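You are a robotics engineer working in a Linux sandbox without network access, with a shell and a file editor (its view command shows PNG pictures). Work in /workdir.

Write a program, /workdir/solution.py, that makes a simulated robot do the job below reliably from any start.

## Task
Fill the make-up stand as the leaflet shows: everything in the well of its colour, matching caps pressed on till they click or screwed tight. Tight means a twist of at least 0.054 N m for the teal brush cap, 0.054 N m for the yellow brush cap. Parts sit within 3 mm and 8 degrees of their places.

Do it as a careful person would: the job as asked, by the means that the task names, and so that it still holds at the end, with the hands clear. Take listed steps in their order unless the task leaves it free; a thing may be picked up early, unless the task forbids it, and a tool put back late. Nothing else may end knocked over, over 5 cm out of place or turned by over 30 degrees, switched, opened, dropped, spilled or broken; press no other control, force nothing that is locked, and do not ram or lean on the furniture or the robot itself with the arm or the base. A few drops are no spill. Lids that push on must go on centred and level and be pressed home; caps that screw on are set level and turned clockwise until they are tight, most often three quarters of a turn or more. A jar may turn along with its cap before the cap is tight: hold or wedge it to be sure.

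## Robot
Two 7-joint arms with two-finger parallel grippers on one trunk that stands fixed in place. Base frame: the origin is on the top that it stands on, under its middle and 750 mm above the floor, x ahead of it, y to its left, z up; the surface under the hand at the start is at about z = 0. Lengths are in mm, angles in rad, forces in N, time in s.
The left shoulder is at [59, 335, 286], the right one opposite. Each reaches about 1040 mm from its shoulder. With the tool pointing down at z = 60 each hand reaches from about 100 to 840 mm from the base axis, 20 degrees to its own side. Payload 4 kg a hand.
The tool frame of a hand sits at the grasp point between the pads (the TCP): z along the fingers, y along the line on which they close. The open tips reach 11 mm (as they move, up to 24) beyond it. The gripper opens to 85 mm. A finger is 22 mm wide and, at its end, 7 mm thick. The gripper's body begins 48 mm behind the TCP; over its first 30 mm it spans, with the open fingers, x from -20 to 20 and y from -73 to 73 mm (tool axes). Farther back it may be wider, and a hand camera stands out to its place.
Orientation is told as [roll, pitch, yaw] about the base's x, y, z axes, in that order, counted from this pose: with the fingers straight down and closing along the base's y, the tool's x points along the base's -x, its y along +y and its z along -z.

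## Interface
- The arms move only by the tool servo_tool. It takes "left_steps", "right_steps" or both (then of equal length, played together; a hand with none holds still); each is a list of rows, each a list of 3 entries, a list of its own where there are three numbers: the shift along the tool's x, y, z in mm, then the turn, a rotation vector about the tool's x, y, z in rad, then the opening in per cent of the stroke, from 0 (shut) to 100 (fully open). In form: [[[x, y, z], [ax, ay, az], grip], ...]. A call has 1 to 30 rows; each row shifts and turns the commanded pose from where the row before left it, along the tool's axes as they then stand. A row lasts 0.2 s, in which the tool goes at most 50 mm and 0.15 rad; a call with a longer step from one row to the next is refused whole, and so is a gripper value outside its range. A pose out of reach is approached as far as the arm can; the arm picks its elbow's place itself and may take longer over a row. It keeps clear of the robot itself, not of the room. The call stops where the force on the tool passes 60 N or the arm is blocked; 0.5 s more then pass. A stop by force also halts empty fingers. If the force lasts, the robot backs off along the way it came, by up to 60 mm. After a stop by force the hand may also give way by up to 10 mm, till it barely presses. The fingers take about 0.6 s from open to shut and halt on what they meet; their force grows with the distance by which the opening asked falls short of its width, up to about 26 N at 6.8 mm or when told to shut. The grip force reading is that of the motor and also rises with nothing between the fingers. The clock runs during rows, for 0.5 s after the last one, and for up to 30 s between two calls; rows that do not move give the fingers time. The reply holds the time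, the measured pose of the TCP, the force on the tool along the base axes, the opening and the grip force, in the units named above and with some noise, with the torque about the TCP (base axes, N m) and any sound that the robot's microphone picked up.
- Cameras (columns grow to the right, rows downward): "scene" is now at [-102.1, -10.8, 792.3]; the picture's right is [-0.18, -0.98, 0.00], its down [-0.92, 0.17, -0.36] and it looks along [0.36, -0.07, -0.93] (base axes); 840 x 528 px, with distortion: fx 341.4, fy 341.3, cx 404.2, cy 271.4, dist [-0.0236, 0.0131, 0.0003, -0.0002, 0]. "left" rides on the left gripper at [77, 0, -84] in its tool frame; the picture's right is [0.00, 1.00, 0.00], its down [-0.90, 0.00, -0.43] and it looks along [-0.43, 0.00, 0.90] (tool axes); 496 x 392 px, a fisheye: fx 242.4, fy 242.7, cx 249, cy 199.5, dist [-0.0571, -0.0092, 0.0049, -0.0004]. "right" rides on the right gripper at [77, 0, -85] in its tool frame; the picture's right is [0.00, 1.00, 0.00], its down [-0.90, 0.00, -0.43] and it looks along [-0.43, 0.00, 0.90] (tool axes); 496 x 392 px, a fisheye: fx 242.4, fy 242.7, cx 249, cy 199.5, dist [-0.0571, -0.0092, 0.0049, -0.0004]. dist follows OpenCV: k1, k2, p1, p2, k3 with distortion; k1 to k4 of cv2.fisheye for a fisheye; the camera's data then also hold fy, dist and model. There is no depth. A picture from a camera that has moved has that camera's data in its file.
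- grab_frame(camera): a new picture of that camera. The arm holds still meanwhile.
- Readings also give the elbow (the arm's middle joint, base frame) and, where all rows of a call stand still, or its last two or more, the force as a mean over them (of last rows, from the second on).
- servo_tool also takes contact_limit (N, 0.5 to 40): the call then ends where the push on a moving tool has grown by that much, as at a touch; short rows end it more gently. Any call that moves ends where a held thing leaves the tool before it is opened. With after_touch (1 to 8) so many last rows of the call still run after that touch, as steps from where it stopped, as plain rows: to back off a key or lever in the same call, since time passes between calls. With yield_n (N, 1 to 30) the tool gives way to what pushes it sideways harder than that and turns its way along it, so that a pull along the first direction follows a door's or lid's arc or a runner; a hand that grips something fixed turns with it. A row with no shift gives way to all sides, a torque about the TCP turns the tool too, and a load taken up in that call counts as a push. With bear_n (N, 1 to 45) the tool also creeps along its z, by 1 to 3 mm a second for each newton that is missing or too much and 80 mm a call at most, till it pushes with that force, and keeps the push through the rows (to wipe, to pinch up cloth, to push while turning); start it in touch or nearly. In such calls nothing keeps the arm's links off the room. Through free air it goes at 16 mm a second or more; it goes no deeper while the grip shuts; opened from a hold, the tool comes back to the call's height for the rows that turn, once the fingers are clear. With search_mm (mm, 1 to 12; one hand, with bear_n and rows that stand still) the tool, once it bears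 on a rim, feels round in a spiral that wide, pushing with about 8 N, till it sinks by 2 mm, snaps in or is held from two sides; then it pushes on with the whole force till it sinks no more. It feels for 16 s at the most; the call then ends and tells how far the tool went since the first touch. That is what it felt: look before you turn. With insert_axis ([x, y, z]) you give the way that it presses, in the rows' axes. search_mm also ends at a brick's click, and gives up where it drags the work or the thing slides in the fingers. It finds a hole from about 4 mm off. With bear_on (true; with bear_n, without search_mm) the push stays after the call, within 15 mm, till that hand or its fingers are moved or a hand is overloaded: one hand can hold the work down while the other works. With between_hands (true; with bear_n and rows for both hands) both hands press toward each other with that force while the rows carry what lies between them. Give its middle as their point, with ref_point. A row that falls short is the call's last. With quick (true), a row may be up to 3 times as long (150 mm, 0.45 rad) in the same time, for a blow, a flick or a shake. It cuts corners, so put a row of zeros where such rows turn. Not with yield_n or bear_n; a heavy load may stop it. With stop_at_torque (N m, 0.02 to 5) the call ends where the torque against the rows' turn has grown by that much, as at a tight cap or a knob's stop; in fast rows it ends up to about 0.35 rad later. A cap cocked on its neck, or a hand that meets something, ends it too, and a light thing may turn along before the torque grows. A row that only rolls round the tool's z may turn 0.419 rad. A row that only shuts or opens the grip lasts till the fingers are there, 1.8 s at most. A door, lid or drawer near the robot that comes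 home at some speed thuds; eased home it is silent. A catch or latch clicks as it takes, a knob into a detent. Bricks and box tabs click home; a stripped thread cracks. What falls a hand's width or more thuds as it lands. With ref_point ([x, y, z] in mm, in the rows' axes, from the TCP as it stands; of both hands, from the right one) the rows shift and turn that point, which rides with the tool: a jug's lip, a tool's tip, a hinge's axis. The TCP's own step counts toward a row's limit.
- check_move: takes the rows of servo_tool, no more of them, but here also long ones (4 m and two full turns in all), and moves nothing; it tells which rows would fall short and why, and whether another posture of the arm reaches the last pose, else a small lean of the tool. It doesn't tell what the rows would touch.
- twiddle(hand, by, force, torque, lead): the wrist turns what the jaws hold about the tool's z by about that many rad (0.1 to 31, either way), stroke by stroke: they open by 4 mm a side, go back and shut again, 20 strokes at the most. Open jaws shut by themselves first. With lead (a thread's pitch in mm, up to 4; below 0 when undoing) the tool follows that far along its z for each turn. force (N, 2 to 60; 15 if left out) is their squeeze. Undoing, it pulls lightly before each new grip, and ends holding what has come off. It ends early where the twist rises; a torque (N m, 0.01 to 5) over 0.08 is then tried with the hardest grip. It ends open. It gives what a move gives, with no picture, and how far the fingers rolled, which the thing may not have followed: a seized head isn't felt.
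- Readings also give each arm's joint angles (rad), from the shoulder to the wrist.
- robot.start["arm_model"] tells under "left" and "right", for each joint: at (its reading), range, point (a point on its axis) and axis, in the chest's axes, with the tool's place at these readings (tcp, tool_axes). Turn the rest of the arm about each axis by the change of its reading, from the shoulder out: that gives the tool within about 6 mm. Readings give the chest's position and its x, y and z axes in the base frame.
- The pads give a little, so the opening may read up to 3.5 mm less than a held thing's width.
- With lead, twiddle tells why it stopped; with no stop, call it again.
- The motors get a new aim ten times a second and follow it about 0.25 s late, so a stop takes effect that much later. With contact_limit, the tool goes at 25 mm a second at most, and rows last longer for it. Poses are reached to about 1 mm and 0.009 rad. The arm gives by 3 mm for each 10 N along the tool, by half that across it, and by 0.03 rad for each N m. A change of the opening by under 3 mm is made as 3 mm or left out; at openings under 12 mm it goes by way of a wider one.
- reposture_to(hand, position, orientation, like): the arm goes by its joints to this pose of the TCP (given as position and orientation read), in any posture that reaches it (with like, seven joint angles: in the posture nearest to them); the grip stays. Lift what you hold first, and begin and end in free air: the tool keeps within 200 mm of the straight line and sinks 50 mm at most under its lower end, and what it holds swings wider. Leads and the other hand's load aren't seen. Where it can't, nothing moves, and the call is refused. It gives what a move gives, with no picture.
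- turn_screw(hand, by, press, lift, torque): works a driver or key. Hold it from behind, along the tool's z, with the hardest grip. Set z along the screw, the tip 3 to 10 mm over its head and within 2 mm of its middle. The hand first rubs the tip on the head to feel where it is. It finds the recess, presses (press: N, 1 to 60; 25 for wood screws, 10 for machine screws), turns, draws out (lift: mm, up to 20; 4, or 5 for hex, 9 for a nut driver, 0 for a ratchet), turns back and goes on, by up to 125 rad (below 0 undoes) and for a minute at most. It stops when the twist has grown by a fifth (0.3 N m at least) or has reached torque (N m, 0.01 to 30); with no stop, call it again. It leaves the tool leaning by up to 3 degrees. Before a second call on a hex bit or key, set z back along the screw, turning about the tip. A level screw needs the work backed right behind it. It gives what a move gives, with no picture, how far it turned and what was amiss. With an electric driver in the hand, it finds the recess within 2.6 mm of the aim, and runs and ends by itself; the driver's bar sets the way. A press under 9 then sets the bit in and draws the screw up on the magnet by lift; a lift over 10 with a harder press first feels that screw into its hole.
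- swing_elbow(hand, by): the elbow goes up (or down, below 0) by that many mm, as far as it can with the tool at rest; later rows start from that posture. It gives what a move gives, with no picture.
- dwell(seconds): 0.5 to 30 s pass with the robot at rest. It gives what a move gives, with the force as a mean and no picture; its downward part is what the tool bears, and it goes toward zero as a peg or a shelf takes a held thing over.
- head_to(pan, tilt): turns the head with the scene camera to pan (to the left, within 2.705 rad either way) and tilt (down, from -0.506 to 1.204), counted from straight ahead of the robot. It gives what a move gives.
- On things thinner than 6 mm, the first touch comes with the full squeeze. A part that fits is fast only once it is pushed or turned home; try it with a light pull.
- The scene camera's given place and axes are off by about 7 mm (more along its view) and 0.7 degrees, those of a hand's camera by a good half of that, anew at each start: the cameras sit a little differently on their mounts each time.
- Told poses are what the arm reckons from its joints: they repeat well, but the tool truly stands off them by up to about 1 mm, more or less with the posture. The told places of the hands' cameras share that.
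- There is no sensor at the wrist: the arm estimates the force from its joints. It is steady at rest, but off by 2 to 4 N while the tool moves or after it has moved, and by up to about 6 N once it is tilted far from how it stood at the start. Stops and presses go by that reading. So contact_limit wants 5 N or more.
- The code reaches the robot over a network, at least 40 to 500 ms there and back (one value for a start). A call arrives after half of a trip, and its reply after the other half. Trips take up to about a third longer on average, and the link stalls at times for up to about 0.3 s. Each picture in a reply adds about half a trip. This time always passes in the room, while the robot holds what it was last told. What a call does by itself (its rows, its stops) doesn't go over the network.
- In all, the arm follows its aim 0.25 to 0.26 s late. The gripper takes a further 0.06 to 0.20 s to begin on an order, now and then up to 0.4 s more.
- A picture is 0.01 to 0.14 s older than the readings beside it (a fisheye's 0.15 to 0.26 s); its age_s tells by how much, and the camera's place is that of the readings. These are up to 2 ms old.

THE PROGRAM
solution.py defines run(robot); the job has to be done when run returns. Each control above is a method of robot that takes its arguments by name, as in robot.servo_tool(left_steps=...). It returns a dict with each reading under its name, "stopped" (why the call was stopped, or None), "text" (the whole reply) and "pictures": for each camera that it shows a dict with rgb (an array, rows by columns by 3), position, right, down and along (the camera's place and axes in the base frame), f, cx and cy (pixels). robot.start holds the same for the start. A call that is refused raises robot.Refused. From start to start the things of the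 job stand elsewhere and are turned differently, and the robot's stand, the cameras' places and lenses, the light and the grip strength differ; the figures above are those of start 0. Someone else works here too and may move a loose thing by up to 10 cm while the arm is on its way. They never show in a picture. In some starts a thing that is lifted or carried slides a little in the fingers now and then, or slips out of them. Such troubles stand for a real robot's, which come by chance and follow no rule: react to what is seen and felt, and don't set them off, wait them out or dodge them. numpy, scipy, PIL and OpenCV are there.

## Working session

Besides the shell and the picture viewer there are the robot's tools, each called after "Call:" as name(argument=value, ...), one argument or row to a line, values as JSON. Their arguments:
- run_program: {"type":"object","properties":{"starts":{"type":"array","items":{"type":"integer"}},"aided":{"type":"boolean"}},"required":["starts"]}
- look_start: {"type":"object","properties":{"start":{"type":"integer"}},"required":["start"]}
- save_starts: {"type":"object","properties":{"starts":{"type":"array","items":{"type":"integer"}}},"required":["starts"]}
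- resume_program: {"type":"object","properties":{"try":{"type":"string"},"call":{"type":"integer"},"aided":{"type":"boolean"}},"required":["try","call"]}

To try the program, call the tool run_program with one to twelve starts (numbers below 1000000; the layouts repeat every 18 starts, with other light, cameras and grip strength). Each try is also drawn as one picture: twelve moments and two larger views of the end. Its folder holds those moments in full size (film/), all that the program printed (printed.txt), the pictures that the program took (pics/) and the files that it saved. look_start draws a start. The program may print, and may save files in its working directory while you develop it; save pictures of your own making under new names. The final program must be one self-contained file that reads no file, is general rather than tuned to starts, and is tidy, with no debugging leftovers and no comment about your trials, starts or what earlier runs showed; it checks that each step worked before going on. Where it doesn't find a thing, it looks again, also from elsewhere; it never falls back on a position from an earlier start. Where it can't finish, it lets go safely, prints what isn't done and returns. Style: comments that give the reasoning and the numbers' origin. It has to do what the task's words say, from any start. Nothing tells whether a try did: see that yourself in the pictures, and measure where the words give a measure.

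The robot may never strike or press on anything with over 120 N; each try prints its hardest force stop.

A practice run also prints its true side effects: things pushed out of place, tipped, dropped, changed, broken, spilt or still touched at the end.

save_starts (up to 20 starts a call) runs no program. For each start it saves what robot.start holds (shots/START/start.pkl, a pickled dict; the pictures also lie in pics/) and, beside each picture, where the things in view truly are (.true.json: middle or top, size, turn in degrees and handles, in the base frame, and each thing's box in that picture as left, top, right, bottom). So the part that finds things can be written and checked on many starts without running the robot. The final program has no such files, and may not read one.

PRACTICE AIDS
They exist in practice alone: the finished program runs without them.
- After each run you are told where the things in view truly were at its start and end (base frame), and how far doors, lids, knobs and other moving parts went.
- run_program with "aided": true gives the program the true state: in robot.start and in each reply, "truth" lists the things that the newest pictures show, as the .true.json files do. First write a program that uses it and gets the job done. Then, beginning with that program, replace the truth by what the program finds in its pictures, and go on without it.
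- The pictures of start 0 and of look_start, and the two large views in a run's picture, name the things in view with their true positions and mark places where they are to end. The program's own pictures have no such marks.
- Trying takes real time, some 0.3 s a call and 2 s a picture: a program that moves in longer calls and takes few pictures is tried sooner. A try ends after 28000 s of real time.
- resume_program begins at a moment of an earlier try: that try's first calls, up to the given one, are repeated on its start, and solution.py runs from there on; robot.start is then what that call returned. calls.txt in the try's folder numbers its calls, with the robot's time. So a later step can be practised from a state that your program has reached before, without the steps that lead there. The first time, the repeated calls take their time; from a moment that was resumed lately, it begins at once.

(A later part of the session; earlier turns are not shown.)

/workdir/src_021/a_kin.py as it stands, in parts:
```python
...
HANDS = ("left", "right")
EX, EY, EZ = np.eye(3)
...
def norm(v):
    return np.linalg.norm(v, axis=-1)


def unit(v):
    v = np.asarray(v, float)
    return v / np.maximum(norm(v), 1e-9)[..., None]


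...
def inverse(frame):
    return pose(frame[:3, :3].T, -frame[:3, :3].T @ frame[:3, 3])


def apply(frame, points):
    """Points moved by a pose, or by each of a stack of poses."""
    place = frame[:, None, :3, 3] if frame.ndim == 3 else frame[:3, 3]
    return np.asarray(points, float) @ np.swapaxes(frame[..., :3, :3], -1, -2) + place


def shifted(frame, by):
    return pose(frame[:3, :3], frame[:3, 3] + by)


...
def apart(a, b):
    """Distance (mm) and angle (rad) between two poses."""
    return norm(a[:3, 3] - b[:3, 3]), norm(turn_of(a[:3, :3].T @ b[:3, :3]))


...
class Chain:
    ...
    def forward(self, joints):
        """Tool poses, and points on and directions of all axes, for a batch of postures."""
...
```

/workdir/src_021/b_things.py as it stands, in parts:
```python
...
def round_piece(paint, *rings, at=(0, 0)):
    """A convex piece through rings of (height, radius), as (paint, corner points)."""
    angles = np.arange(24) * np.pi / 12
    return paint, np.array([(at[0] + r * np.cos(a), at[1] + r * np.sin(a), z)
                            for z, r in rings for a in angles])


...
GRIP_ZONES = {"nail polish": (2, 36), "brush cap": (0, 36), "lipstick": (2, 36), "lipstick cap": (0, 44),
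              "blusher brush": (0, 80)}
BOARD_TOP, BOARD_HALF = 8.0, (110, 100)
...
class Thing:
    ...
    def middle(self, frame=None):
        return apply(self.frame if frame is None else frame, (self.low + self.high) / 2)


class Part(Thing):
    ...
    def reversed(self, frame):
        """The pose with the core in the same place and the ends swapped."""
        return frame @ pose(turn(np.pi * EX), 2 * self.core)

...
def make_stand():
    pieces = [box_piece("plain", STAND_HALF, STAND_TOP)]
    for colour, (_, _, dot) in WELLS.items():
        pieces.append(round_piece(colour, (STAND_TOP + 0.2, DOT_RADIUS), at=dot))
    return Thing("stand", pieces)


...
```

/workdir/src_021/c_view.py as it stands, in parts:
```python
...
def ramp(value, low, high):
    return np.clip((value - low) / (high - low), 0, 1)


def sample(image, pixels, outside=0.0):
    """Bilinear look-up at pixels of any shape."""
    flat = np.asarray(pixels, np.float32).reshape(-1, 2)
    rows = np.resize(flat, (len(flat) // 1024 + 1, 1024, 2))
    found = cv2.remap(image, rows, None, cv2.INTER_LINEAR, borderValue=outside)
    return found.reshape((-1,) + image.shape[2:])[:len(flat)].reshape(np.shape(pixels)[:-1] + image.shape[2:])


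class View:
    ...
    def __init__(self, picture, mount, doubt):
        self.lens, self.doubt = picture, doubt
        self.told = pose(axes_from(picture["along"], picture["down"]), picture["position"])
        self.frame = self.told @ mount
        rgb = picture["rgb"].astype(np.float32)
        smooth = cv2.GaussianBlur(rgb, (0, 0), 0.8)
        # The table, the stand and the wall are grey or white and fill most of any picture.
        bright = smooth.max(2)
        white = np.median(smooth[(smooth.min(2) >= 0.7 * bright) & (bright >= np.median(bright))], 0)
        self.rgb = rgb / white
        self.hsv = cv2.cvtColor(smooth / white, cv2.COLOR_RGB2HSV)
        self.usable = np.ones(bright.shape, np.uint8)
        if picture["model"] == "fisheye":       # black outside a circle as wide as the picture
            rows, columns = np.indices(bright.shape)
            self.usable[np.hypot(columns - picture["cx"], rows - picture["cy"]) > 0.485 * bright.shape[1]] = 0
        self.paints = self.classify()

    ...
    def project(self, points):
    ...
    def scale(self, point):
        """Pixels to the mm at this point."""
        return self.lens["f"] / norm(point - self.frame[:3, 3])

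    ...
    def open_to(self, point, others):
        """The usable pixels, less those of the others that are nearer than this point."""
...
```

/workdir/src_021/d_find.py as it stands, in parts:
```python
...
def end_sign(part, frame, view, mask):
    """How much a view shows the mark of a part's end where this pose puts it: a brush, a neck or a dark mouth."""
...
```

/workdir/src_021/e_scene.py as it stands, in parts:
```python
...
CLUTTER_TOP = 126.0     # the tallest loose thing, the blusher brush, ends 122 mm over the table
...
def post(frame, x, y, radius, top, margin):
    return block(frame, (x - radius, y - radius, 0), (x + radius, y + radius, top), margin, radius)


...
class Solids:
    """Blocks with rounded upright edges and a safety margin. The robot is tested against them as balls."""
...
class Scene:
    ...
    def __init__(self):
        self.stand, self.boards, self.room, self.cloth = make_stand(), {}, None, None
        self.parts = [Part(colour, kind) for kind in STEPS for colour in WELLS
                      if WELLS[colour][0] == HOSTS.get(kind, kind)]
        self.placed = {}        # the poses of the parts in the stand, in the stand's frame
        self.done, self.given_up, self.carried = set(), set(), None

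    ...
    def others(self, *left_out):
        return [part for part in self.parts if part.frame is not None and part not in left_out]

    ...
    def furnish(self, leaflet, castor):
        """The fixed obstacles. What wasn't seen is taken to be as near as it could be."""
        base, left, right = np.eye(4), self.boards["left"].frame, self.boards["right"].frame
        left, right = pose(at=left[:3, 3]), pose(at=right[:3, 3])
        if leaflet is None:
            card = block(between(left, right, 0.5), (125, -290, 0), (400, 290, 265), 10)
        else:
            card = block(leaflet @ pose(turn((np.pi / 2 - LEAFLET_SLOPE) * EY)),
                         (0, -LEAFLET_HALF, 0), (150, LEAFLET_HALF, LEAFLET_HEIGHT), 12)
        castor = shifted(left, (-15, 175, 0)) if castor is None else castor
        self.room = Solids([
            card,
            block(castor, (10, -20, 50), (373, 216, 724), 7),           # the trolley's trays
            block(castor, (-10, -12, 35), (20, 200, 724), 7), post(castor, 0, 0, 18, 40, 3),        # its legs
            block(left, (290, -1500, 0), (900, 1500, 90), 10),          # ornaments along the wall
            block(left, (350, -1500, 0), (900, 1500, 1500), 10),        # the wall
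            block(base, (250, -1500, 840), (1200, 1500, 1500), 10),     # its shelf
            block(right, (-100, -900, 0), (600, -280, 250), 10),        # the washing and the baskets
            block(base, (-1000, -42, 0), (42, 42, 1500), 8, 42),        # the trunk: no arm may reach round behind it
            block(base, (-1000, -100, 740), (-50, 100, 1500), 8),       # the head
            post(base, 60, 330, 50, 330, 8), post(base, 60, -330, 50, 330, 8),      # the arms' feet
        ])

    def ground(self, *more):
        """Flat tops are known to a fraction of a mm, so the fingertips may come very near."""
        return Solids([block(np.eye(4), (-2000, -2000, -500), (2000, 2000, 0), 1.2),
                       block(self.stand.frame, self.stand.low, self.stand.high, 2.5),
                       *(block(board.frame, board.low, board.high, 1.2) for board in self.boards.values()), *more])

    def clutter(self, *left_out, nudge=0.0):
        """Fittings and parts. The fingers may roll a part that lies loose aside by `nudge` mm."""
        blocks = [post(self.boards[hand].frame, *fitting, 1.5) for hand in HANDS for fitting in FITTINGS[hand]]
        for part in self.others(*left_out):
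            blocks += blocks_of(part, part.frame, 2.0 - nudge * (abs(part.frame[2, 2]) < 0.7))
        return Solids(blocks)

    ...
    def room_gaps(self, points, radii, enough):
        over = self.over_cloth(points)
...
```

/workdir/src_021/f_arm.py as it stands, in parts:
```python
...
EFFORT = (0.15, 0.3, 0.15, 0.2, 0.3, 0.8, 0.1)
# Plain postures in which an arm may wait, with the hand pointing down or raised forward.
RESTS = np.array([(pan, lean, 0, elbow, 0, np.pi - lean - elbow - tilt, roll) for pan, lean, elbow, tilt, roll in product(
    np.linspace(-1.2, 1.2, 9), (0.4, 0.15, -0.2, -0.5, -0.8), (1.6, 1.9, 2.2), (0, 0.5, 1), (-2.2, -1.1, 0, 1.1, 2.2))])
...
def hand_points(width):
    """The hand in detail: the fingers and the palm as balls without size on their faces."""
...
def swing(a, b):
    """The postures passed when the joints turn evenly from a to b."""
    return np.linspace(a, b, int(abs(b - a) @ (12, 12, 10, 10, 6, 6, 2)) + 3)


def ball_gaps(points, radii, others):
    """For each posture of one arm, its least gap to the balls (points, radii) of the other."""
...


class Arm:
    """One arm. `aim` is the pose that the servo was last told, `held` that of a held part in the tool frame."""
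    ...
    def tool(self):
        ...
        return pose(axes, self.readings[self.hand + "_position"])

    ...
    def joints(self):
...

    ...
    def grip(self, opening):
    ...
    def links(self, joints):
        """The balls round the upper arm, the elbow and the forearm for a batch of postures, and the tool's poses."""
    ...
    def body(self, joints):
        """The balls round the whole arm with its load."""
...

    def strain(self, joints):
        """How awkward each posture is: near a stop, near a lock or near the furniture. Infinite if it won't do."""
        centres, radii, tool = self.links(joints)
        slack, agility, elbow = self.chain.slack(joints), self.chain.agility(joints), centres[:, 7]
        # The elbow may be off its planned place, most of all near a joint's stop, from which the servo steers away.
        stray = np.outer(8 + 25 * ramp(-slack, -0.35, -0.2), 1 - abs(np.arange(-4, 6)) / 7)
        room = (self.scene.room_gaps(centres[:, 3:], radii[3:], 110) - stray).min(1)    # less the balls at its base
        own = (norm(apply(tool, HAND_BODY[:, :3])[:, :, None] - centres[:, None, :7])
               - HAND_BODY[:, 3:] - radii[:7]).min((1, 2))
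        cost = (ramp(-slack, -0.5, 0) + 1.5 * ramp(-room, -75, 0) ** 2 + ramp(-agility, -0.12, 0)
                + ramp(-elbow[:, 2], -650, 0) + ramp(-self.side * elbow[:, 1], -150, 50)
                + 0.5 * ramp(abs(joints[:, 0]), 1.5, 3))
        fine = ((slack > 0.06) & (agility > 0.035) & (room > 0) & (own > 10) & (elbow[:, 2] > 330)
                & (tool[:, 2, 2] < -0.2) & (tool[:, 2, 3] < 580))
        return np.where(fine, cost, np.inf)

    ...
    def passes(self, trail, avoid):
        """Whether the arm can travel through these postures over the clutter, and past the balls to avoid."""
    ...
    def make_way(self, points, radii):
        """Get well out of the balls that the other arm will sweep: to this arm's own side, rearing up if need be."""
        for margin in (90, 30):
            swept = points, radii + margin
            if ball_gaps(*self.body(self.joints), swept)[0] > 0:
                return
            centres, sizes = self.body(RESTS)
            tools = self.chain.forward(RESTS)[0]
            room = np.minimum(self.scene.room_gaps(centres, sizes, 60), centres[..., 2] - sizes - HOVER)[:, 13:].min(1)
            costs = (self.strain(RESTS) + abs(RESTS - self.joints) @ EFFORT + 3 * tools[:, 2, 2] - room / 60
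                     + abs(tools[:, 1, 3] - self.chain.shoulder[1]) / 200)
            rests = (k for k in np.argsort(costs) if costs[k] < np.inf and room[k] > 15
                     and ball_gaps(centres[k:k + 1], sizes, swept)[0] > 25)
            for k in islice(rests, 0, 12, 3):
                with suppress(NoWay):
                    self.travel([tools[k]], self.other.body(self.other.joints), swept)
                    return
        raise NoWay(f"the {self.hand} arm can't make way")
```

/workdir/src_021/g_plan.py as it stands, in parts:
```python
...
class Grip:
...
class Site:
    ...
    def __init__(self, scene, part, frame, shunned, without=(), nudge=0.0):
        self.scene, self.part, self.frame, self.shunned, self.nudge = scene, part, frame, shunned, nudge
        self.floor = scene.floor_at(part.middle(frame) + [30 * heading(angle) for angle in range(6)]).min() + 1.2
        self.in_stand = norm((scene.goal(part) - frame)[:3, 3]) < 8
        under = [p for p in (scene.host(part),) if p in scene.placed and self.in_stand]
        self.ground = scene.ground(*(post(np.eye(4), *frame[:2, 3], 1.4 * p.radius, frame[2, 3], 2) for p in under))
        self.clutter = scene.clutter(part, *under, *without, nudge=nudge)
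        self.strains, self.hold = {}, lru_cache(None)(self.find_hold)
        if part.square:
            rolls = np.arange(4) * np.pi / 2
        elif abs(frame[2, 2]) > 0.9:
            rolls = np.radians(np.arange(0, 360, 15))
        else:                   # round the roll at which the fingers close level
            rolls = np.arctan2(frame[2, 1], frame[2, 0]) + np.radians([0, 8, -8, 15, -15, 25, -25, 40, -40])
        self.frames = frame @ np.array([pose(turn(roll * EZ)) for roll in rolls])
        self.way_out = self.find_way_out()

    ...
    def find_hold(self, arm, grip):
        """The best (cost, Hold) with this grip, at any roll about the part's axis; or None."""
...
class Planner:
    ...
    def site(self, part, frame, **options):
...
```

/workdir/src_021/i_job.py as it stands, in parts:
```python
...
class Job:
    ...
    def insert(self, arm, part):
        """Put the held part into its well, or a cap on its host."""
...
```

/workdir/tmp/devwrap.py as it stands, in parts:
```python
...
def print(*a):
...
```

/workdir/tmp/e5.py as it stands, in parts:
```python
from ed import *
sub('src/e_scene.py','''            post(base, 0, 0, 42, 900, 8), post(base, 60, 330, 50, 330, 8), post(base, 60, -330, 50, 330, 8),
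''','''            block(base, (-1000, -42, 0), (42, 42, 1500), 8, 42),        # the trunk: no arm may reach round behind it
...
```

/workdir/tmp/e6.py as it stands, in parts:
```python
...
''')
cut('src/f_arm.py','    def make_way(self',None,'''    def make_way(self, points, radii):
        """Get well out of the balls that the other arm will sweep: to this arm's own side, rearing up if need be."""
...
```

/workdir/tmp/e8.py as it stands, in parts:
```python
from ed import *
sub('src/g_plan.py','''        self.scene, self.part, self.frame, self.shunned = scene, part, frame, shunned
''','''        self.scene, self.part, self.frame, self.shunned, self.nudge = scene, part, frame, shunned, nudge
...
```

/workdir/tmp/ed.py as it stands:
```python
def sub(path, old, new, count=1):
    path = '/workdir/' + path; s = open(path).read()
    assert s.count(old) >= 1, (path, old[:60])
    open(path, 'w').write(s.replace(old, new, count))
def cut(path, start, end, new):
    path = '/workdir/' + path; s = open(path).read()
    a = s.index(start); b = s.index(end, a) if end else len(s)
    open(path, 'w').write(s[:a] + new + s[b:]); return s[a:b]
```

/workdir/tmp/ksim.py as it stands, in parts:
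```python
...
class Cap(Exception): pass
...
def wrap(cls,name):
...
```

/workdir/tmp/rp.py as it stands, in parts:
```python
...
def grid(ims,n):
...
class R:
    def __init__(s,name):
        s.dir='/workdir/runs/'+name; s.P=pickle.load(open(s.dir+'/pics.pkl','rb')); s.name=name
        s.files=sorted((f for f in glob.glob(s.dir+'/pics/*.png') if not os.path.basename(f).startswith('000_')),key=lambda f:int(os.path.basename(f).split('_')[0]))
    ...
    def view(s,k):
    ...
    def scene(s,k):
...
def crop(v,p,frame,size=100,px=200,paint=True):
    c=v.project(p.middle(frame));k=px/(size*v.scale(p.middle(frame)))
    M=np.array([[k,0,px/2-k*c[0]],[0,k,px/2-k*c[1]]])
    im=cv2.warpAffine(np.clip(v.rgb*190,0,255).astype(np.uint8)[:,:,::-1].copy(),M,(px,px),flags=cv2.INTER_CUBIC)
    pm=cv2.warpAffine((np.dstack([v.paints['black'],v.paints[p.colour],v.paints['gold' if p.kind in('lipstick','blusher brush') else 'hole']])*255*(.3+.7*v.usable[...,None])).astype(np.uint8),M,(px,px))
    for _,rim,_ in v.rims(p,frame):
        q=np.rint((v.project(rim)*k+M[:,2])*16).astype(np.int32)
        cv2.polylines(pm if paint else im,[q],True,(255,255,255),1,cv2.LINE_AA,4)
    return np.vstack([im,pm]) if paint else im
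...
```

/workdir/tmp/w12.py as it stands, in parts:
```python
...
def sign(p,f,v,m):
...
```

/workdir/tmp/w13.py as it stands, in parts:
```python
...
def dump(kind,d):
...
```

```bash
cd /workdir/tmp && ls inst && cat > w14.py <<'E'
import os,sys,time,pickle,glob
os.environ['OMP_NUM_THREADS']='1';sys.path.insert(0,'/workdir/src')
from i_job import *
np.set_printoptions(precision=1,suppress=True,linewidth=200)
def load(f):
    d=pickle.load(open(f,'rb'));h=d['hand'];o=[x for x in HANDS if x!=h][0]
    a,b=(Arm(None,d['readings'],d['scene'],x) for x in (h,o));a.other,b.other=b,a
    for k,x in enumerate((a,b)): x.opening=d['opening'][k];x.load=d['load'][k];x.aim=d['aim'][k]
    return a,d['args']
if __name__=='__main__':
    for f in sorted(glob.glob('inst/rfail*_[14].pkl')):
        a,(tr,av,seed)=load(f);print(f,a.hand,av is not None,'from',a.tool[:3,3],a.joints,a.strain(a.joints[None]))
        for t in tr[:2]: print('    ',a.chain.forward(t[0])[0][0,:3,3],t[0],a.strain(t[:1]),'elbow',a.links(t[:1])[0][0,7])
    for f in sorted(glob.glob('inst/mw*.pkl')):
        a,(P,R)=load(f);print(f,a.hand,a.tool[:3,3],'other',a.other.tool[:3,3],'->',P[-1,13],'elbow',P[-1,7],'wrist',P[-1,29])
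        C,S=a.body(RESTS);ok=np.isfinite(a.strain(RESTS));g=ball_gaps(C[ok],S,(P,R));print('   best gaps',np.sort(g)[::-1][[0,5,20,50]],'now',ball_gaps(*a.body(a.joints),(P,R)),'base',ball_gaps(a.chain.shoulder[None,None],np.array([56]),(P,R)))
E
python3 w14.py
```

```text
mw_32_1.pkl
mw_49_1.pkl
mw_52_1.pkl
mw_56_1.pkl
rfail_22_1.pkl
rfail_22_2.pkl
rfail_22_3.pkl
rfail_22_4.pkl
rfail_24_1.pkl
rfail_24_2.pkl
rfail_24_3.pkl
rfail_24_4.pkl
rfail_27_1.pkl
rfail_27_2.pkl
rfail_27_3.pkl
rfail_27_4.pkl
rfail_42_1.pkl
rfail_45_1.pkl
rfail_45_2.pkl
rfail_45_3.pkl
rfail_45_4.pkl
rfail_47_1.pkl
rfail_47_2.pkl
rfail_47_3.pkl
rfail_47_4.pkl
rfail_66_1.pkl
rfail_66_2.pkl
rfail_66_3.pkl
rfail_66_4.pkl
rok_27_1.pkl
rok_32_1.pkl
rok_42_1.pkl
rok_45_1.pkl
rok_66_1.pkl
inst/rfail_22_1.pkl left False from [281.3 321.2 171.4] [ 1.2  0.5  0.5  2.3  0.5  1.1 -2.6] [0.8]
     [186.8 389.3 170.8] [ 1.2 -0.5  2.7  2.4 -0.3  1.1  2.8] [0.8] elbow [  4.9 512.7 661.2]
     [186.8 389.3 170.8] [ 0.9 -0.6  2.4  2.4 -0.2  1.   2.6] [0.8] elbow [-60.  519.8 642. ]
inst/rfail_22_4.pkl left False from [281.3 321.2 171.4] [ 1.2  0.5  0.5  2.3  0.5  1.1 -2.6] [0.8]
     [186.8 389.3 170.8] [ 1.2 -0.5  2.7  2.4 -0.3  1.1  2.8] [0.8] elbow [  4.9 512.7 661.2]
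     [186.8 389.3 170.8] [ 0.9 -0.6  2.4  2.4 -0.2  1.   2.6] [0.8] elbow [-60.  519.8 642. ]
inst/rfail_24_1.pkl left False from [193.1 306.1 171.4] [ 0.6  0.6  0.6  2.1 -0.1  1.4 -2.8] [0.5]
     [186.4 389.9 171.9] [-1.9  0.5 -0.5  2.4 -0.4  1.1  2.7] [0.9] elbow [ -6.8 504.5 663. ]
     [186.4 389.9 171.9] [-2.2  0.6 -0.8  2.4 -0.2  1.   2.5] [1.] elbow [-69.7 513.3 641.9]
inst/rfail_24_4.pkl left False from [193.1 306.1 171.4] [ 0.6  0.6  0.6  2.1 -0.1  1.4 -2.8] [0.5]
     [186.4 389.9 171.9] [-1.9  0.5 -0.5  2.4 -0.4  1.1  2.7] [0.9] elbow [ -6.8 504.5 663. ]
     [186.4 389.9 171.9] [-2.2  0.6 -0.8  2.4 -0.2  1.   2.5] [1.] elbow [-69.7 513.3 641.9]
inst/rfail_27_1.pkl left False from [212.3 -51.6 169.5] [ 1.1  0.9 -0.9  1.6  1.   1.8  0.3] [2.]
     [191.5 424.5 169.4] [-1.8  0.8 -0.9  2.1  0.1  1.3  2.4] [0.3] elbow [-16.1 630.6 570.2]
     [191.5 424.5 169.4] [-1.9  1.  -1.1  2.1  0.2  1.3  2.2] [0.4] elbow [-55.7 654.  528. ]
inst/rfail_27_4.pkl left False from [212.3 -51.6 169.5] [ 1.1  0.9 -0.9  1.6  1.   1.8  0.3] [2.]
     [191.3 418.8 171.4] [-1.9  0.9 -1.2  2.2  0.2  1.2 -1.1] [0.5] elbow [-63.4 621.7 562.8]
     [191.3 418.8 171.4] [-1.9  0.7 -1.   2.2  0.1  1.2 -0.8] [0.5] elbow [-26.8 591.1 604.1]
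inst/rfail_42_1.pkl left False from [308.2 239.6 220. ] [ 0.9 -0.   0.5  2.2  0.   1.   2.3] [0.3]
     [203.5 416.4 170.7] [ 1.2 -0.7  2.1  2.2  0.1  1.2  2.3] [0.4] elbow [-16.8 587.7 609.9]
     [203.5 416.4 170.7] [ 1.1 -0.9  1.9  2.2  0.2  1.2  2.1] [0.5] elbow [-56.4 620.5 567.6]
inst/rfail_45_1.pkl left False from [180.4 428.  173.4] [ 1.2 -0.5  2.7  2.3 -0.2  1.2  2.6] [0.5]
     [216.6 352.5 171.4] [ 0.9  0.4  0.5  2.3  0.3  1.2 -2.7] [0.5] elbow [175.4 189.2 665. ]
     [216.6 352.5 171.4] [ 1.2  0.5  0.8  2.3  0.1  1.1 -2.5] [0.8] elbow [148.  134.5 647.8]
inst/rfail_45_4.pkl left False from [180.4 428.  173.4] [ 1.2 -0.5  2.7  2.3 -0.2  1.2  2.6] [0.5]
     [315.  165.  175.7] [ 1.3  0.2  0.8  2.2 -0.2  0.8  0.2] [0.3] elbow [ 94.9 242.8 695.8]
     [315.  165.  175.7] [ 0.6  0.2  0.   2.1 -0.   0.8 -0. ] [0.2] elbow [125.2 294.5 699.8]
inst/rfail_47_1.pkl left False from [176.7 315.9 171.7] [ 0.6  0.6  0.8  2.2 -0.2  1.4 -2.7] [0.4]
     [191.6 395.9 172.4] [ 0.9 -0.6  2.3  2.4 -0.2  1.   2.5] [0.8] elbow [-55.3 516.4 645.1]
     [191.6 395.9 172.4] [-1.9  0.5 -0.5  2.4 -0.4  1.1  2.7] [0.8] elbow [ -3.5 508.5 661.4]
inst/rfail_47_4.pkl left False from [176.7 315.9 171.7] [ 0.6  0.6  0.8  2.2 -0.2  1.4 -2.7] [0.4]
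     [193.6 397.1 173.2] [-1.8  0.5 -0.4  2.3 -0.3  1.1  2.6] [0.7] elbow [ 13.7 521.9 657.3]
     [193.6 397.1 173.2] [ 1.1 -0.6  2.4  2.4 -0.2  1.1  2.4] [0.7] elbow [-37.  533.9 641. ]
inst/rfail_66_1.pkl left True from [239.2  51.7 175.5] [ 0.3  0.8 -0.8  1.6  0.2  1.5  2.6] [0.2]
     [224.4 748.5 233. ] [-1.7  0.5 -0.8  1.6  0.4  1.2 -0.4] [0.1] elbow [ 21.7 534.4 651.7]
     [224.4 748.5 233. ] [-1.5  0.4 -0.4  1.6  0.2  1.2 -0.2] [0.1] elbow [ 66.  507.4 667.4]
inst/rfail_66_4.pkl left True from [239.2  51.7 175.5] [ 0.3  0.8 -0.8  1.6  0.2  1.5  2.6] [0.2]
     [278.1 886.9 270.9] [-1.5  0.4 -0.4  1.6  0.3  0.7 -2.5] [0.1] elbow [ 66.  507.4 667.4]
     [278.1 886.9 270.9] [-1.2  0.4 -0.   1.6  0.   0.6 -2.2] [0.3] elbow [114.3 484.7 673.4]
inst/mw_32_1.pkl left [186.8 328.5 450. ] other [322.3 -47.  175.6] -> [165.3 318.3 161.1] elbow [176.2  23.  483.4] wrist [234.4 332.  477.6]
   best gaps [48.2 44.9 43.4 38.8] now [-33.7] base [12.9]
inst/mw_49_1.pkl right [302.9  39.8 175.6] other [186.5 328.6 449.9] -> [ 157.  -314.   161.7] elbow [350.9 110.9 496.8] wrist [126.3 -73.2 375.8]
   best gaps [53.8 53.8 53.4 50.6] now [-85.8] base [13.4]
inst/mw_52_1.pkl left [178.8 -68.9 172.2] other [ 420.1 -440.1  386. ] -> [153.7 -35.5 161.5] elbow [244.9 -36.  523.3] wrist [ 43.4 165.6 390.8]
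   best gaps [52.1 48.2 41.6 41.6] now [-121.5] base [21.7]
inst/mw_56_1.pkl left [310.5 240.3 220. ] other [ 401.8 -328.7  247.5] -> [184.1 348.1 163.3] elbow [180.3  41.9 441.9] wrist [182.8 352.9 487.5]
   best gaps [28.4 26.9 21.9 18.7] now [-124.2] base [5.4]
```

```bash
cd /workdir/tmp && cat > w15.py <<'E'
from w14 import *
W=np.array((12,12,10,10,6,6,2))/12
def old(self,trails,avoid,seed,N=4000):
    chance, trees = np.random.default_rng(seed), ([[self.joints]], [[trail[0]] for trail in trails])
    for n,side in enumerate(np.arange(N) % 2):
        branch, other = (trees[k][chance.integers(len(trees[k]))] for k in (side, 1 - side))
        vias = (branch[-1] + chance.uniform(0, 0.6) * (other[-1] - branch[-1])
                + chance.uniform(0.1, 0.6) * chance.normal(size=(4, 7)) * (1, 0.6, 1, 0.6, 1, 1, 1))
        costs = self.strain(vias); via = vias[np.argmin(costs)]
        if costs.min() == np.inf or not self.passes(swing(branch[-1], via), avoid): continue
        trees[side].append(branch + [via])
        for other in sorted(trees[1 - side], key=lambda other: norm(other[-1] - via))[:3]:
            if self.passes(swing(other[-1], via), avoid): return n
def new(self,trails,avoid,seed,N=4000):
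    chance, trees = np.random.default_rng(seed), ([[self.joints]], [[trail[0]] for trail in trails])
    def nearest(tree,q): return [tree[k] for k in np.argsort(norm(([b[-1] for b in tree]-q)*W))[:2]]
    for n,side in enumerate(np.arange(N) % 2):
        lure = trees[1-side][chance.integers(len(trees[1-side]))][-1] + chance.normal(size=7)
        branch = nearest(trees[side],lure)[0]
        vias = branch[-1] + chance.uniform(0.05, 0.5) * (2*unit(lure - branch[-1]) + chance.normal(size=(16, 7)) * (1, 0.6, 1, 0.6, 1, 1, 1))
        P,R=self.body(vias)
        room=np.minimum(self.scene.room_gaps(P[:,3:],R[3:],60),(P[...,2]-R)[:,3:]-CLUTTER_TOP).min(1)
        costs = self.strain(vias)-room/20; via = vias[np.argmin(costs)]
        if costs.min() == np.inf or not self.passes(swing(branch[-1], via), avoid): continue
        trees[side].append(branch + [via])
        for other in nearest(trees[1 - side],via):
            if self.passes(swing(other[-1], via), avoid): return n
if __name__=='__main__':
  for f in sorted(glob.glob('inst/r*_1.pkl')+glob.glob('inst/rfail_45_4.pkl')):
    a,(tr,av,seed)=load(f);t0=time.process_time()
    print(f,[globals()[sys.argv[1]](a,tr,av,s) for s in range(3)],round(time.process_time()-t0),flush=True)
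E
(timeout 500 python3 w15.py old > b1.txt & timeout 500 python3 w15.py new > b2.txt; wait); paste b1.txt b2.txt
```

```text
inst/rfail_22_1.pkl [1074, 696, 1377] 5	inst/rfail_22_1.pkl [140, 81, 58] 1
inst/rfail_24_1.pkl [3400, 1717, 241] 9	inst/rfail_24_1.pkl [74, 87, 110] 1
inst/rfail_27_1.pkl [None, None, 3314] 16	inst/rfail_27_1.pkl [176, 100, 207] 1
inst/rfail_42_1.pkl [651, 454, 291] 2	inst/rfail_42_1.pkl [46, 10, 9] 0
inst/rfail_45_1.pkl [713, 313, 59] 2	inst/rfail_45_1.pkl [163, 147, 120] 1
inst/rfail_45_4.pkl [952, 15, 35] 2	inst/rfail_45_4.pkl [150, 51, 47] 1
inst/rfail_47_1.pkl [880, 683, 2083] 6	inst/rfail_47_1.pkl [112, 168, 211] 1
inst/rfail_66_1.pkl [None, 3590, None] 19	inst/rfail_66_1.pkl [285, 148, 161] 1
inst/rok_27_1.pkl [7, 10, 3] 0	inst/rok_27_1.pkl [1, 2, 5] 0
inst/rok_32_1.pkl [26, 50, 13] 0	inst/rok_32_1.pkl [4, 10, 4] 0
inst/rok_42_1.pkl [351, 226, 115] 1	inst/rok_42_1.pkl [109, 87, 50] 1
inst/rok_45_1.pkl [0, 0, 3] 0	inst/rok_45_1.pkl [13, 1, 1] 0
inst/rok_66_1.pkl [10, 7, 8] 0	inst/rok_66_1.pkl [6, 0, 2] 0
```

```bash
cd /workdir/tmp && python3 - <<'E'
from ed import *
cut('src/f_arm.py','''        chance, trees = np.random.default_rng(seed)''','''                if self.passes(swing(other[-1], via), avoid):''','''        def nearest(tree, joints):
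            return [tree[k] for k in np.argsort(norm(([branch[-1] for branch in tree] - joints) * SWEEP))[:2]]

        chance, trees = np.random.default_rng(seed), ([[self.joints]], [[trail[0]] for trail in trails])
        for side in np.arange(800) % 2:
            lure = trees[1 - side][chance.integers(len(trees[1 - side]))][-1] + chance.normal(size=7)
            branch = nearest(trees[side], lure)[0]
            scatter = chance.normal(size=(16, 7)) * (1, 0.6, 1, 0.6, 1, 1, 1)
            vias = branch[-1] + chance.uniform(0.05, 0.5) * (2 * unit(lure - branch[-1]) + scatter)
            costs = self.strain(vias) - self.elbow_room(vias, 3) / 20
            via = vias[np.argmin(costs)]
            if costs.min() == np.inf or not self.passes(swing(branch[-1], via), avoid):
                continue
            trees[side].append(branch + [via])
            for other in nearest(trees[1 - side], via):
''')
sub('src/f_arm.py','''int(abs(b - a) @ (12, 12, 10, 10, 6, 6, 2)) + 3)''','''int(abs(b - a) @ SWEEP) + 3)''')
sub('src/f_arm.py','''# Plain postures in which''','''SWEEP = (12, 12, 10, 10, 6, 6, 2)       # tests for each rad of a joint: one for about each 60 mm that it sweeps
# Plain postures in which''')
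sub('src/f_arm.py','''    def strain(self, joints):''','''    def elbow_room(self, joints, first):
        """For each posture, the gap (up to 60 mm) to the room and the clutter of the balls from this one outward."""
        points, radii = self.body(joints)
        gaps = np.minimum(self.scene.room_gaps(points, radii, 60), points[..., 2] - radii - CLUTTER_TOP)
        return gaps[:, first:].min(1)

    def strain(self, joints):''')
sub('src/f_arm.py','''                + 0.5 * ramp(abs(joints[:, 0]), 1.5, 3))''','''                + 0.5 * ramp(abs(joints[:, 0]), 1.5, 3) + 4 * ramp(centres[:, -1, 1] - self.scene.narrows, 20, 100))''')
sub('src/e_scene.py','''        self.room = Solids([
''','''        self.narrows = castor[1, 3]         # farther left a forearm only gets by squeezing past the trolley
        self.room = Solids([
''')
sub('src/e_scene.py','''self.stand, self.boards, self.room, self.cloth = make_stand(), {}, None, None''','''self.stand, self.boards = make_stand(), {}
        self.room = self.narrows = self.cloth = None''')
cut('src/f_arm.py','''        for margin in (90, 30):''','''            for k in islice(rests''','''        for margin in (90, 30, 12):
            swept = points, radii + margin
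            if ball_gaps(*self.body(self.joints), swept)[0] > 0:
                return
            centres, sizes = self.body(RESTS)
            tools, room = self.chain.forward(RESTS)[0], self.elbow_room(RESTS, 13)
            costs = (self.strain(RESTS) + abs(RESTS - self.joints) @ EFFORT + 3 * tools[:, 2, 2] - room / 60
                     + abs(tools[:, 1, 3] - self.chain.shoulder[1]) / 200)
            rests = (k for k in np.argsort(costs) if costs[k] < np.inf and room[k] > 25
                     and ball_gaps(centres[k:k + 1], sizes, swept)[0] > min(margin, 25))
''')
E
cat > w16.py <<'E'
from ksim import *
import ksim
@wrap(Job,'carry')
def _(f,j,arm,p,frames,drops):
    try: return f(j,arm,p,frames,drops)
    except Hitch as h:
        if 'as it holds' not in str(h): raise
        hold=ksim.W.lasthold
        print(ksim.W.i,p.name,arm.hand,hold.grip.slant,'d',(inverse(arm.held)-hold.grip.tool)[:3,3],np.round(apart(inverse(arm.held),hold.grip.tool),3))
        for name,g in (('plan',hold.grip),('real',Grip(0.,inverse(arm.held)))):
          for drop in (0,2):
            s=j.planner.site(p,shifted(frames[0],drop*EZ));r=s.find_hold(arm,g)
            if name=='plan' and not drop: T=r[1].empty[0]@inverse(g.tool);op=r[1].opening
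            tool=shifted(T,drop*EZ)@g.tool;H=hand_points(op);P=apply(tool,H[:,:3])
            print('  ',name,drop,r and round(r[0],1),'ground',s.ground.gaps(P,H[:,3],9).min().round(1),'clutter',s.clutter.gaps(P,H[:,3],9).min().round(1),'room',j.scene.room_gaps(P,H[:,3],20).min().round(1),'tilt',np.arccos(-tool[2,2]).round(2),op)
        raise Cap()
@wrap(Job,'take')
def _(f,j,p,hold): ksim.W.lasthold=hold;f(j,p,hold)
with mp.Pool(2) as P:
    for r in P.imap(one,[int(a) for a in sys.argv[1:] if a.isdigit()]): print(r[:7],flush=True)
E
timeout 570 python3 w16.py jit=1 seed=2 20 50 67 17 29 39 41 27
```

```text
== 20 F
== 50 o
== 67 F
== 17 o
== 29 F
== 39 F
== 41 o
== 27 F
29 teal brush cap right (55, 0) d [ 0.7  0.  -1.4] [1.6 0. ]
   plan 0 1.7 ground 1.4 clutter 9.0 room 20.0 tilt 0.96 32.0
   plan 2 1.7 ground 1.4 clutter 9.0 room 20.0 tilt 0.96 32.0
   real 0 None ground 0.1 clutter 9.0 room 20.0 tilt 0.97 32.0
   real 2 None ground 0.1 clutter 9.0 room 20.0 tilt 0.97 32.0
39 orange lipstick left (55, 0) d [ 0.1  0.  -0. ] [0.1 0. ]
   plan 0 24.6 ground 0.7 clutter 9.0 room 20.0 tilt 0.96 31.0
   plan 2 24.6 ground 2.7 clutter 9.0 room 20.0 tilt 0.96 31.0
   real 0 24.5 ground 0.5 clutter 9.0 room 20.0 tilt 0.95 31.0
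   real 2 24.5 ground 2.5 clutter 9.0 room 20.0 tilt 0.95 31.0
```

```bash
cd /workdir/tmp && python3 - <<'E'
from ed import *
sub('src/g_plan.py','''        self.ground = scene.ground(*(post(np.eye(4), *frame[:2, 3], 1.4 * p.radius, frame[2, 3], 2) for p in under))''','''        self.ground = scene.ground(*(post(p.frame, 0, 0, 1.4 * p.radius, GRIP_ZONES[p.kind][1], 4) for p in under))''')
E
cat >> w16.py <<'E'
E
sed -i 's/^with mp.Pool/@wrap(Arm,"travel")\ndef _(f,a,*x):\n    try: f(a,*x)\n    except NoWay as e: print(ksim.W.i,"NOWAY",e,a.joints,a.strain(a.joints[None]));raise\nwith mp.Pool/' w16.py; timeout 570 python3 -u w16.py jit=1 seed=2 20 67 39 27 | cut -c1-170 | uniq
```

```text
== 20 o
== 67 o
39 NOWAY the left arm has no free way to [ 230. -145.  191.] [ 0.8  0.8 -0.3  1.3  0.5  1.7  0.4] [0.5]
39 orange lipstick left (55, 0) d [-0.7  0.   0.4] [0.8 0. ]
   plan 0 24.6 ground 0.7 clutter 9.0 room 20.0 tilt 0.96 31.0
   plan 2 24.6 ground 2.7 clutter 9.0 room 20.0 tilt 0.96 31.0
   real 0 24.5 ground 0.9 clutter 9.0 room 20.0 tilt 0.94 31.0
   real 2 24.5 ground 2.9 clutter 9.0 room 20.0 tilt 0.94 31.0
== 39 F
== 27 o
```

```bash
cd /workdir/tmp; timeout 300 python3 w8.py jit=1 seed=2 39 2>&1 | cut -c1-200 | head -6
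```

```text
NOROUTE left [ 230.2 -144.9  191. ] z [ 0.8  0.2 -0.6] w 19.0 0.0 stances 2 start strain [0.5] tried 0
    [ 0.8  0.8 -0.3  1.3  0.5  1.7  0.4] gap 30.0 ball 3 low 146.0
    [-2.  -1.   2.1  1.5  1.4  2.  -2.6] gap 29.3 ball 29 low 146.0
    [-2.  -1.   2.1  1.5 -1.7 -2.   0.5] gap 29.3 ball 29 low 146.0
NOROUTE left [ 230.2 -144.9  191. ] z [ 0.8  0.2 -0.6] w 19.0 0.0 stances 2 start strain [0.5] tried 0
    [ 0.8  0.8 -0.3  1.3  0.5  1.7  0.4] gap 30.0 ball 3 low 146.0
```

```bash
cd /workdir/tmp && timeout 400 python3 ksim.py jit=1 seed=2 46 61 71 | cut -c1-150; python3 draw.py 46_2 61_2 71_2
```

```text
== 46 FAIL ['or-lc', 'bl-bb'] t=811 cpu=28 route=2 calls=184 pics=82 plan=21 moves=15 swings=17
   811 STUCK [('orange lipstick cap', array([ 446.8, -292. ,   10. ]), array([ 1., -0.,  0.]))]
   811 CAPPED
== 61 FAIL ['te-bc', 'pi-l', 're-l', 'pu-l', 'or-l', 'pi-lc', 're-lc', 'pu-lc', 'or-lc', 'bl-bb'] t=332 cpu=37 route=1 swings=14 calls=65 pics=34 plan
   332 STUCK [('teal brush cap', array([ 368.2, -211.5,   18.3]), array([-0.8, -0.6, -0. ]))]
   332 CAPPED
== 71 FAIL ['ye-bc', 'pi-l', 're-l', 'pu-l', 'or-l', 'pi-lc', 're-lc', 'pu-lc', 'or-lc', 'bl-bb'] t=412 cpu=43 route=1 calls=90 swings=12 pics=40 plan
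   412 STUCK [('yellow brush cap', array([ 295.9, -240.7,   10.3]), array([-1. , -0.2, -0. ]))]
   412 CAPPED
```

View /workdir/tmp/o.png

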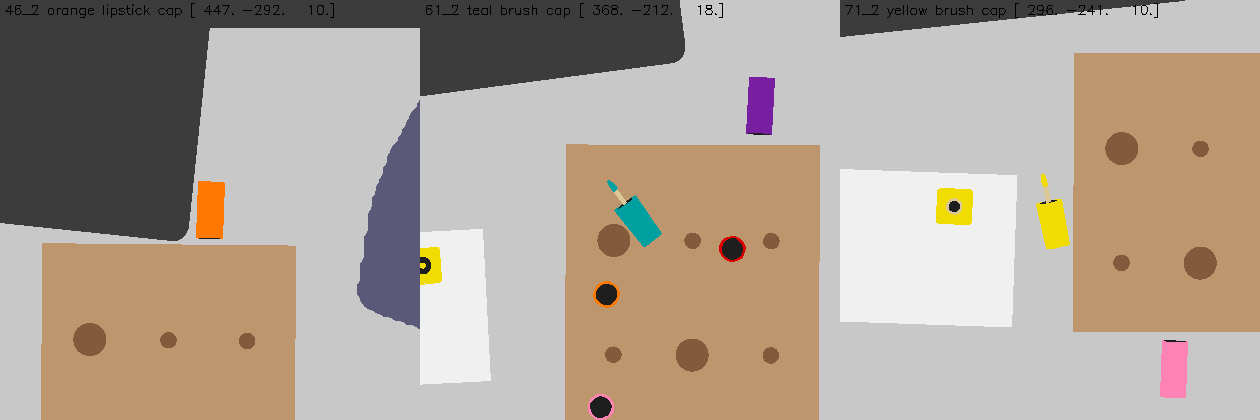

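```bash
cd /workdir/tmp && cat cr.py; grep -n "PRINT\|FOUND.*lipstick cap\|ends" ../runs/021_start11/log.txt | cut -c1-190 | tail -22; for a in "17 19[0-9]\.\|20[0-9]\.\|22[0-9]\." "17 37[0-9]\.\|39[0-9]\.\|40[0-5]\." "3 88[0-9]\.\|90[0-9]\."; do set -- $a; echo == $1; grep "^ *\($2\)" ../runs/021_start$1/log.txt | grep -v "#" | cut -c1-200; done
```

```text
"""cr.py run:t:name ..."""
from rp import *
ims=[]
for a in sys.argv[1:]:
    run,t,n=a.split(':');r=R(run);k=r.at(float(t));e=r.P[k];sc=r.scene(k);p=sc.stand if n=='stand' else sc.by[n.replace('_',' ')]
    ims.append(crop(r.view(k),p,p.frame if p.frame is not None else e['tool'][e['cam']]@e['held'],260 if n=='stand' else 90,230,n!='stand'))
cv2.imwrite('o.png',grid(ims,min(len(ims),7)))
42:   57.9 FOUND pink lipstick cap [ 303.9 -169.4   29.9] z[-0.0, -0.0, 1.0] err [-0.1  0.6 -0.1] tilt 0/0
43:   57.9 FOUND red lipstick cap [ 333.2 -241.4   29.7] z[-0.0, -0.0, 1.0] err [-0.8  0.6 -0.3] tilt 0/0
44:   57.9 FOUND purple lipstick cap [ 440.  -313.5    9.9] z[1.0, -0.02, -0.0] err [-2.   0.5 -0.1] tilt 90/90
45:   57.9 FOUND orange lipstick cap [ 410.8 -135.7   10.1] z[-0.05, -1.0, 0.0] err [-0.2 -0.7  0.1] tilt 90/90
104:  165.5 ends teal brush cap 0.99 1.99
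125:  214.2 ends teal brush cap 1.99 2.99
170:  354.4 ends yellow brush cap 0.12 1.12
202:  463.5 PRINT lipstick: the left arm can't make way
350:  761.2 ends purple lipstick cap 0.06 0.84
369:  791.0 ends purple lipstick cap 0.84 1.63
487:  956.0 ends orange lipstick cap 0.05 0.83
539: 1029.4 PRINT orange lipstick cap: the orange lipstick cap doesn't go in
571: 1090.8 PRINT lipstick cap: the orange lipstick cap points the other way
580: 1108.7 ends orange lipstick cap 0.63 1.45
598: 1138.2 ends orange lipstick cap 1.45 2.45
693: 1284.0 PRINT The stand is filled.
== 17
  196.4 inhand teal brush cap true [-0.7 -0.8  0.6]
  196.4 refit teal nail polish [-0.2  1.   0. ] 0.9deg err [0.2 1.4 0. ] tilt 0/0
  200.9 inhand teal brush cap true [-1.1 -1.3  0.5]
  200.9 PRINT teal brush cap: the stand may have been moved
  222.4 inhand teal brush cap true [-0.7 -0.3  0.2]
  226.6 inhand teal brush cap true [-0.8 -1.   0.4]
  226.6 stand moved [-1.3 -0.1] err [-1.5  1.4  0.1] tilt 0/0
  226.6 refit teal nail polish [ 0.3 -1.4  0. ] 0.9deg err [-1.3 -0.1  0. ] tilt 0/0
== 17
  372.9 refit yellow brush cap [-0.2  1.1  0. ] 0.5deg err [0.8 0.1 0.3] tilt 92/92
  379.0 PRINT brush cap: the yellow brush cap may have been moved
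  396.8 LOSE yellow brush cap
  396.8 FOUND yellow brush cap [ 364.9 -417.3   18.1] z[-0.03, 1.0, -0.03] err [-1.1  0.7  0.1] tilt 92/92
  396.8 PLAN 0.2s yellow brush cap [ 364.9 -417.3   18.1] z[-0.03, 1.0, -0.03] right (45, 1) 0.2 32.0 -> None
  401.4 refit yellow brush cap [ 0.9 -0.   0. ] 0.2deg err [-0.2  0.7  0.1] tilt 92/92
== 3
  884.6 stand moved [ 0.2 -1.6] err [-0.1 -1.   0.1] tilt 0/0
  884.6 PRINT lipstick: the purple lipstick cap may have been moved
  900.5 LOSE purple lipstick cap
  900.5 LOSE purple lipstick cap
  900.5 FOUND purple lipstick cap [ 264.7 -193.2   22.2] z[-0.02, 0.68, 0.73] err [-0.3 -1.2 -0.8] tilt 43/44
  900.5 PLAN 0.5s orange lipstick [375.  -98.    9.5] z[0.0, 1.0, 0.0] right (55, 0) 0.8 31.0 -> None
```

```bash
cd /workdir/tmp && sed -i 's/^    pm=cv2.warpAffine((np.dstack/    pm=paint and cv2.warpAffine((np.dstack/' rp.py && python3 cr.py 021_start11:952:orange_lipstick_cap 021_start11:956:orange_lipstick_cap 021_start17:200.9:stand 021_start17:379:yellow_brush_cap 021_start3:884.6:purple_lipstick_cap 021_start11:826:purple_lipstick
```

```text
(no output)
```

View /workdir/tmp/o.png

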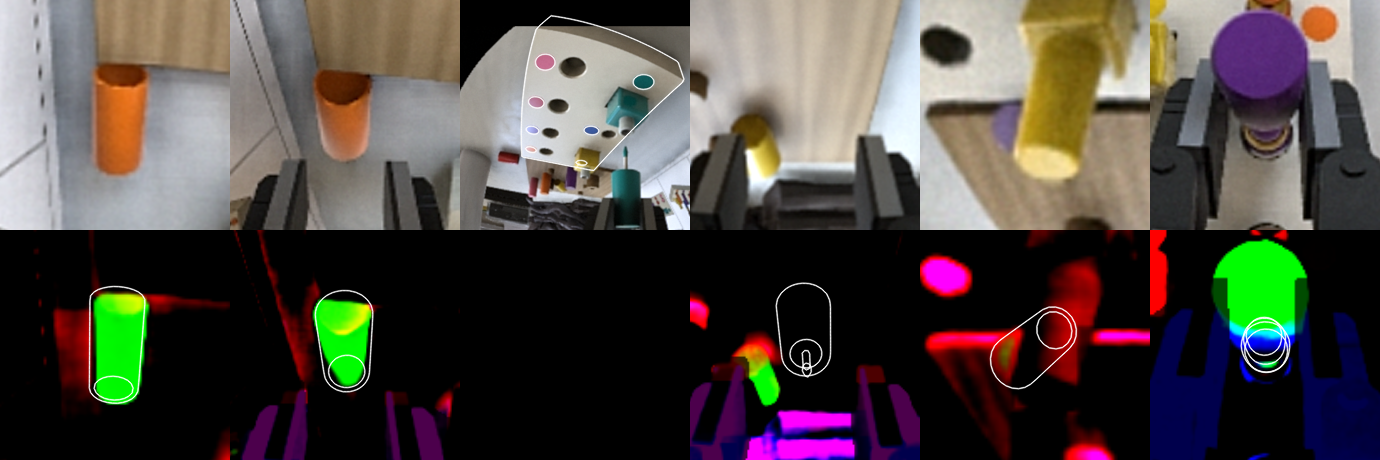

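```bash
cd /workdir/tmp && cat > w17.py <<'E'
from rp import *
out=[]
for d in sorted(glob.glob('../runs/0[12]*_start*')):
    n=os.path.basename(d)
    if n<'017' or not os.path.exists(d+'/pics.pkl'): continue
    r=R(n)
    if len(r.files)<len(r.P): continue
    for k,e in enumerate(r.P):
        if e['cam']=='scene' or 'parts' not in e or e['stand'] is None: continue
        sc=r.scene(k);v=None;T={t['name']:t for t in e['truth'] or []}
        for p in sc.parts:
            held=e['held'] is not None and e['part']==p.name
            f=e['tool'][e['cam']]@e['held'] if held else p.frame
            if p.kind!='lipstick cap' or f is None or p.name not in T or (abs(f[2,2])>.3 and not held) or norm(p.middle(f)-T[p.name]['centre'])>3: continue
            cam=np.array(e['p']['position'])
            if norm(cam-p.middle(f))>300: continue
            b=sc.boards['right'].frame;loc=inverse(b)@f;m=p.middle(loc)
            if not held and m[2]<12 and 0<(abs(m[:2])-BOARD_HALF).max()<36 and loc[:2,2]@unit(m[:2])<-.3: f=p.reversed(f)
            v=v or r.view(k);mask=v.open_to(p.middle(f),sc.others(p))
            for lab,g in ((1,f),(0,p.reversed(f))):
                eye=unit(apply(inverse(g),v.frame[:3,3]));cl=-eye[2]*v.scale(g[:3,3])
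                ins=apply(g,round_piece("", (0, 1.5), (0, 3), (0, 4.5), (0, 6))[1])
                if cl<.35 or sample(mask,v.project(ins)).mean()<.8: continue
                side=round_piece("", *((z, p.radius) for z in range(6, 40, 8)))[1];side=apply(g,side[unit(side[:,:2])@unit(eye[:2])>.5])
                S=lambda P:sample(v.rgb,v.project(P))[sample(mask,v.project(P))>0]
                c=v.project(g[:3,3]);s=64/(34*v.scale(g[:3,3]))
                im=cv2.warpAffine(np.clip(v.rgb*190,0,255).astype(np.uint8)[:,:,::-1].copy(),np.array([[s,0,32-s*c[0]],[0,s,32-s*c[1]]]),(64,64),flags=cv2.INTER_CUBIC)
                out.append(dict(n=n,k=k,name=p.name,lab=lab,held=held,cl=cl,ins=S(ins[ins[:,2]>g[2,3]-2]),side=S(side),im=im,old=end_sign(p,g,v,mask),g=g))
pickle.dump(out,open('ends.pkl','wb'));print(len(out),Counter((o['lab'],o['held'],np.sign(o['old'])) for o in out))
ims=[]
for lab,held in ((1,False),(0,False),(1,True),(0,True)):
    L=sorted([o for o in out if o['lab']==lab and o['held']==held],key=lambda o:o['old']*(2*lab-1))[:20 if held else 60]
    ims+=[cv2.putText(o['im'].copy(),f"{o['old']:.1f}",(0,9),0,.35,(255,255,255)) for o in L];ims+=[ims[0]*0]*(-len(ims)%20+20)
cv2.imwrite('o.png',grid(ims[:-20],20))
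E
timeout 570 python3 w17.py
```

```text
256 Counter({(0, True, np.float64(-1.0)): 133, (0, False, np.float64(-1.0)): 44, (1, False, np.float64(1.0)): 35, (1, False, np.float64(-1.0)): 19, (0, True, np.float64(1.0)): 16, (0, False, np.float64(1.0)): 5, (1, True, np.float64(-1.0)): 2, (1, True, np.float64(1.0)): 2})
```

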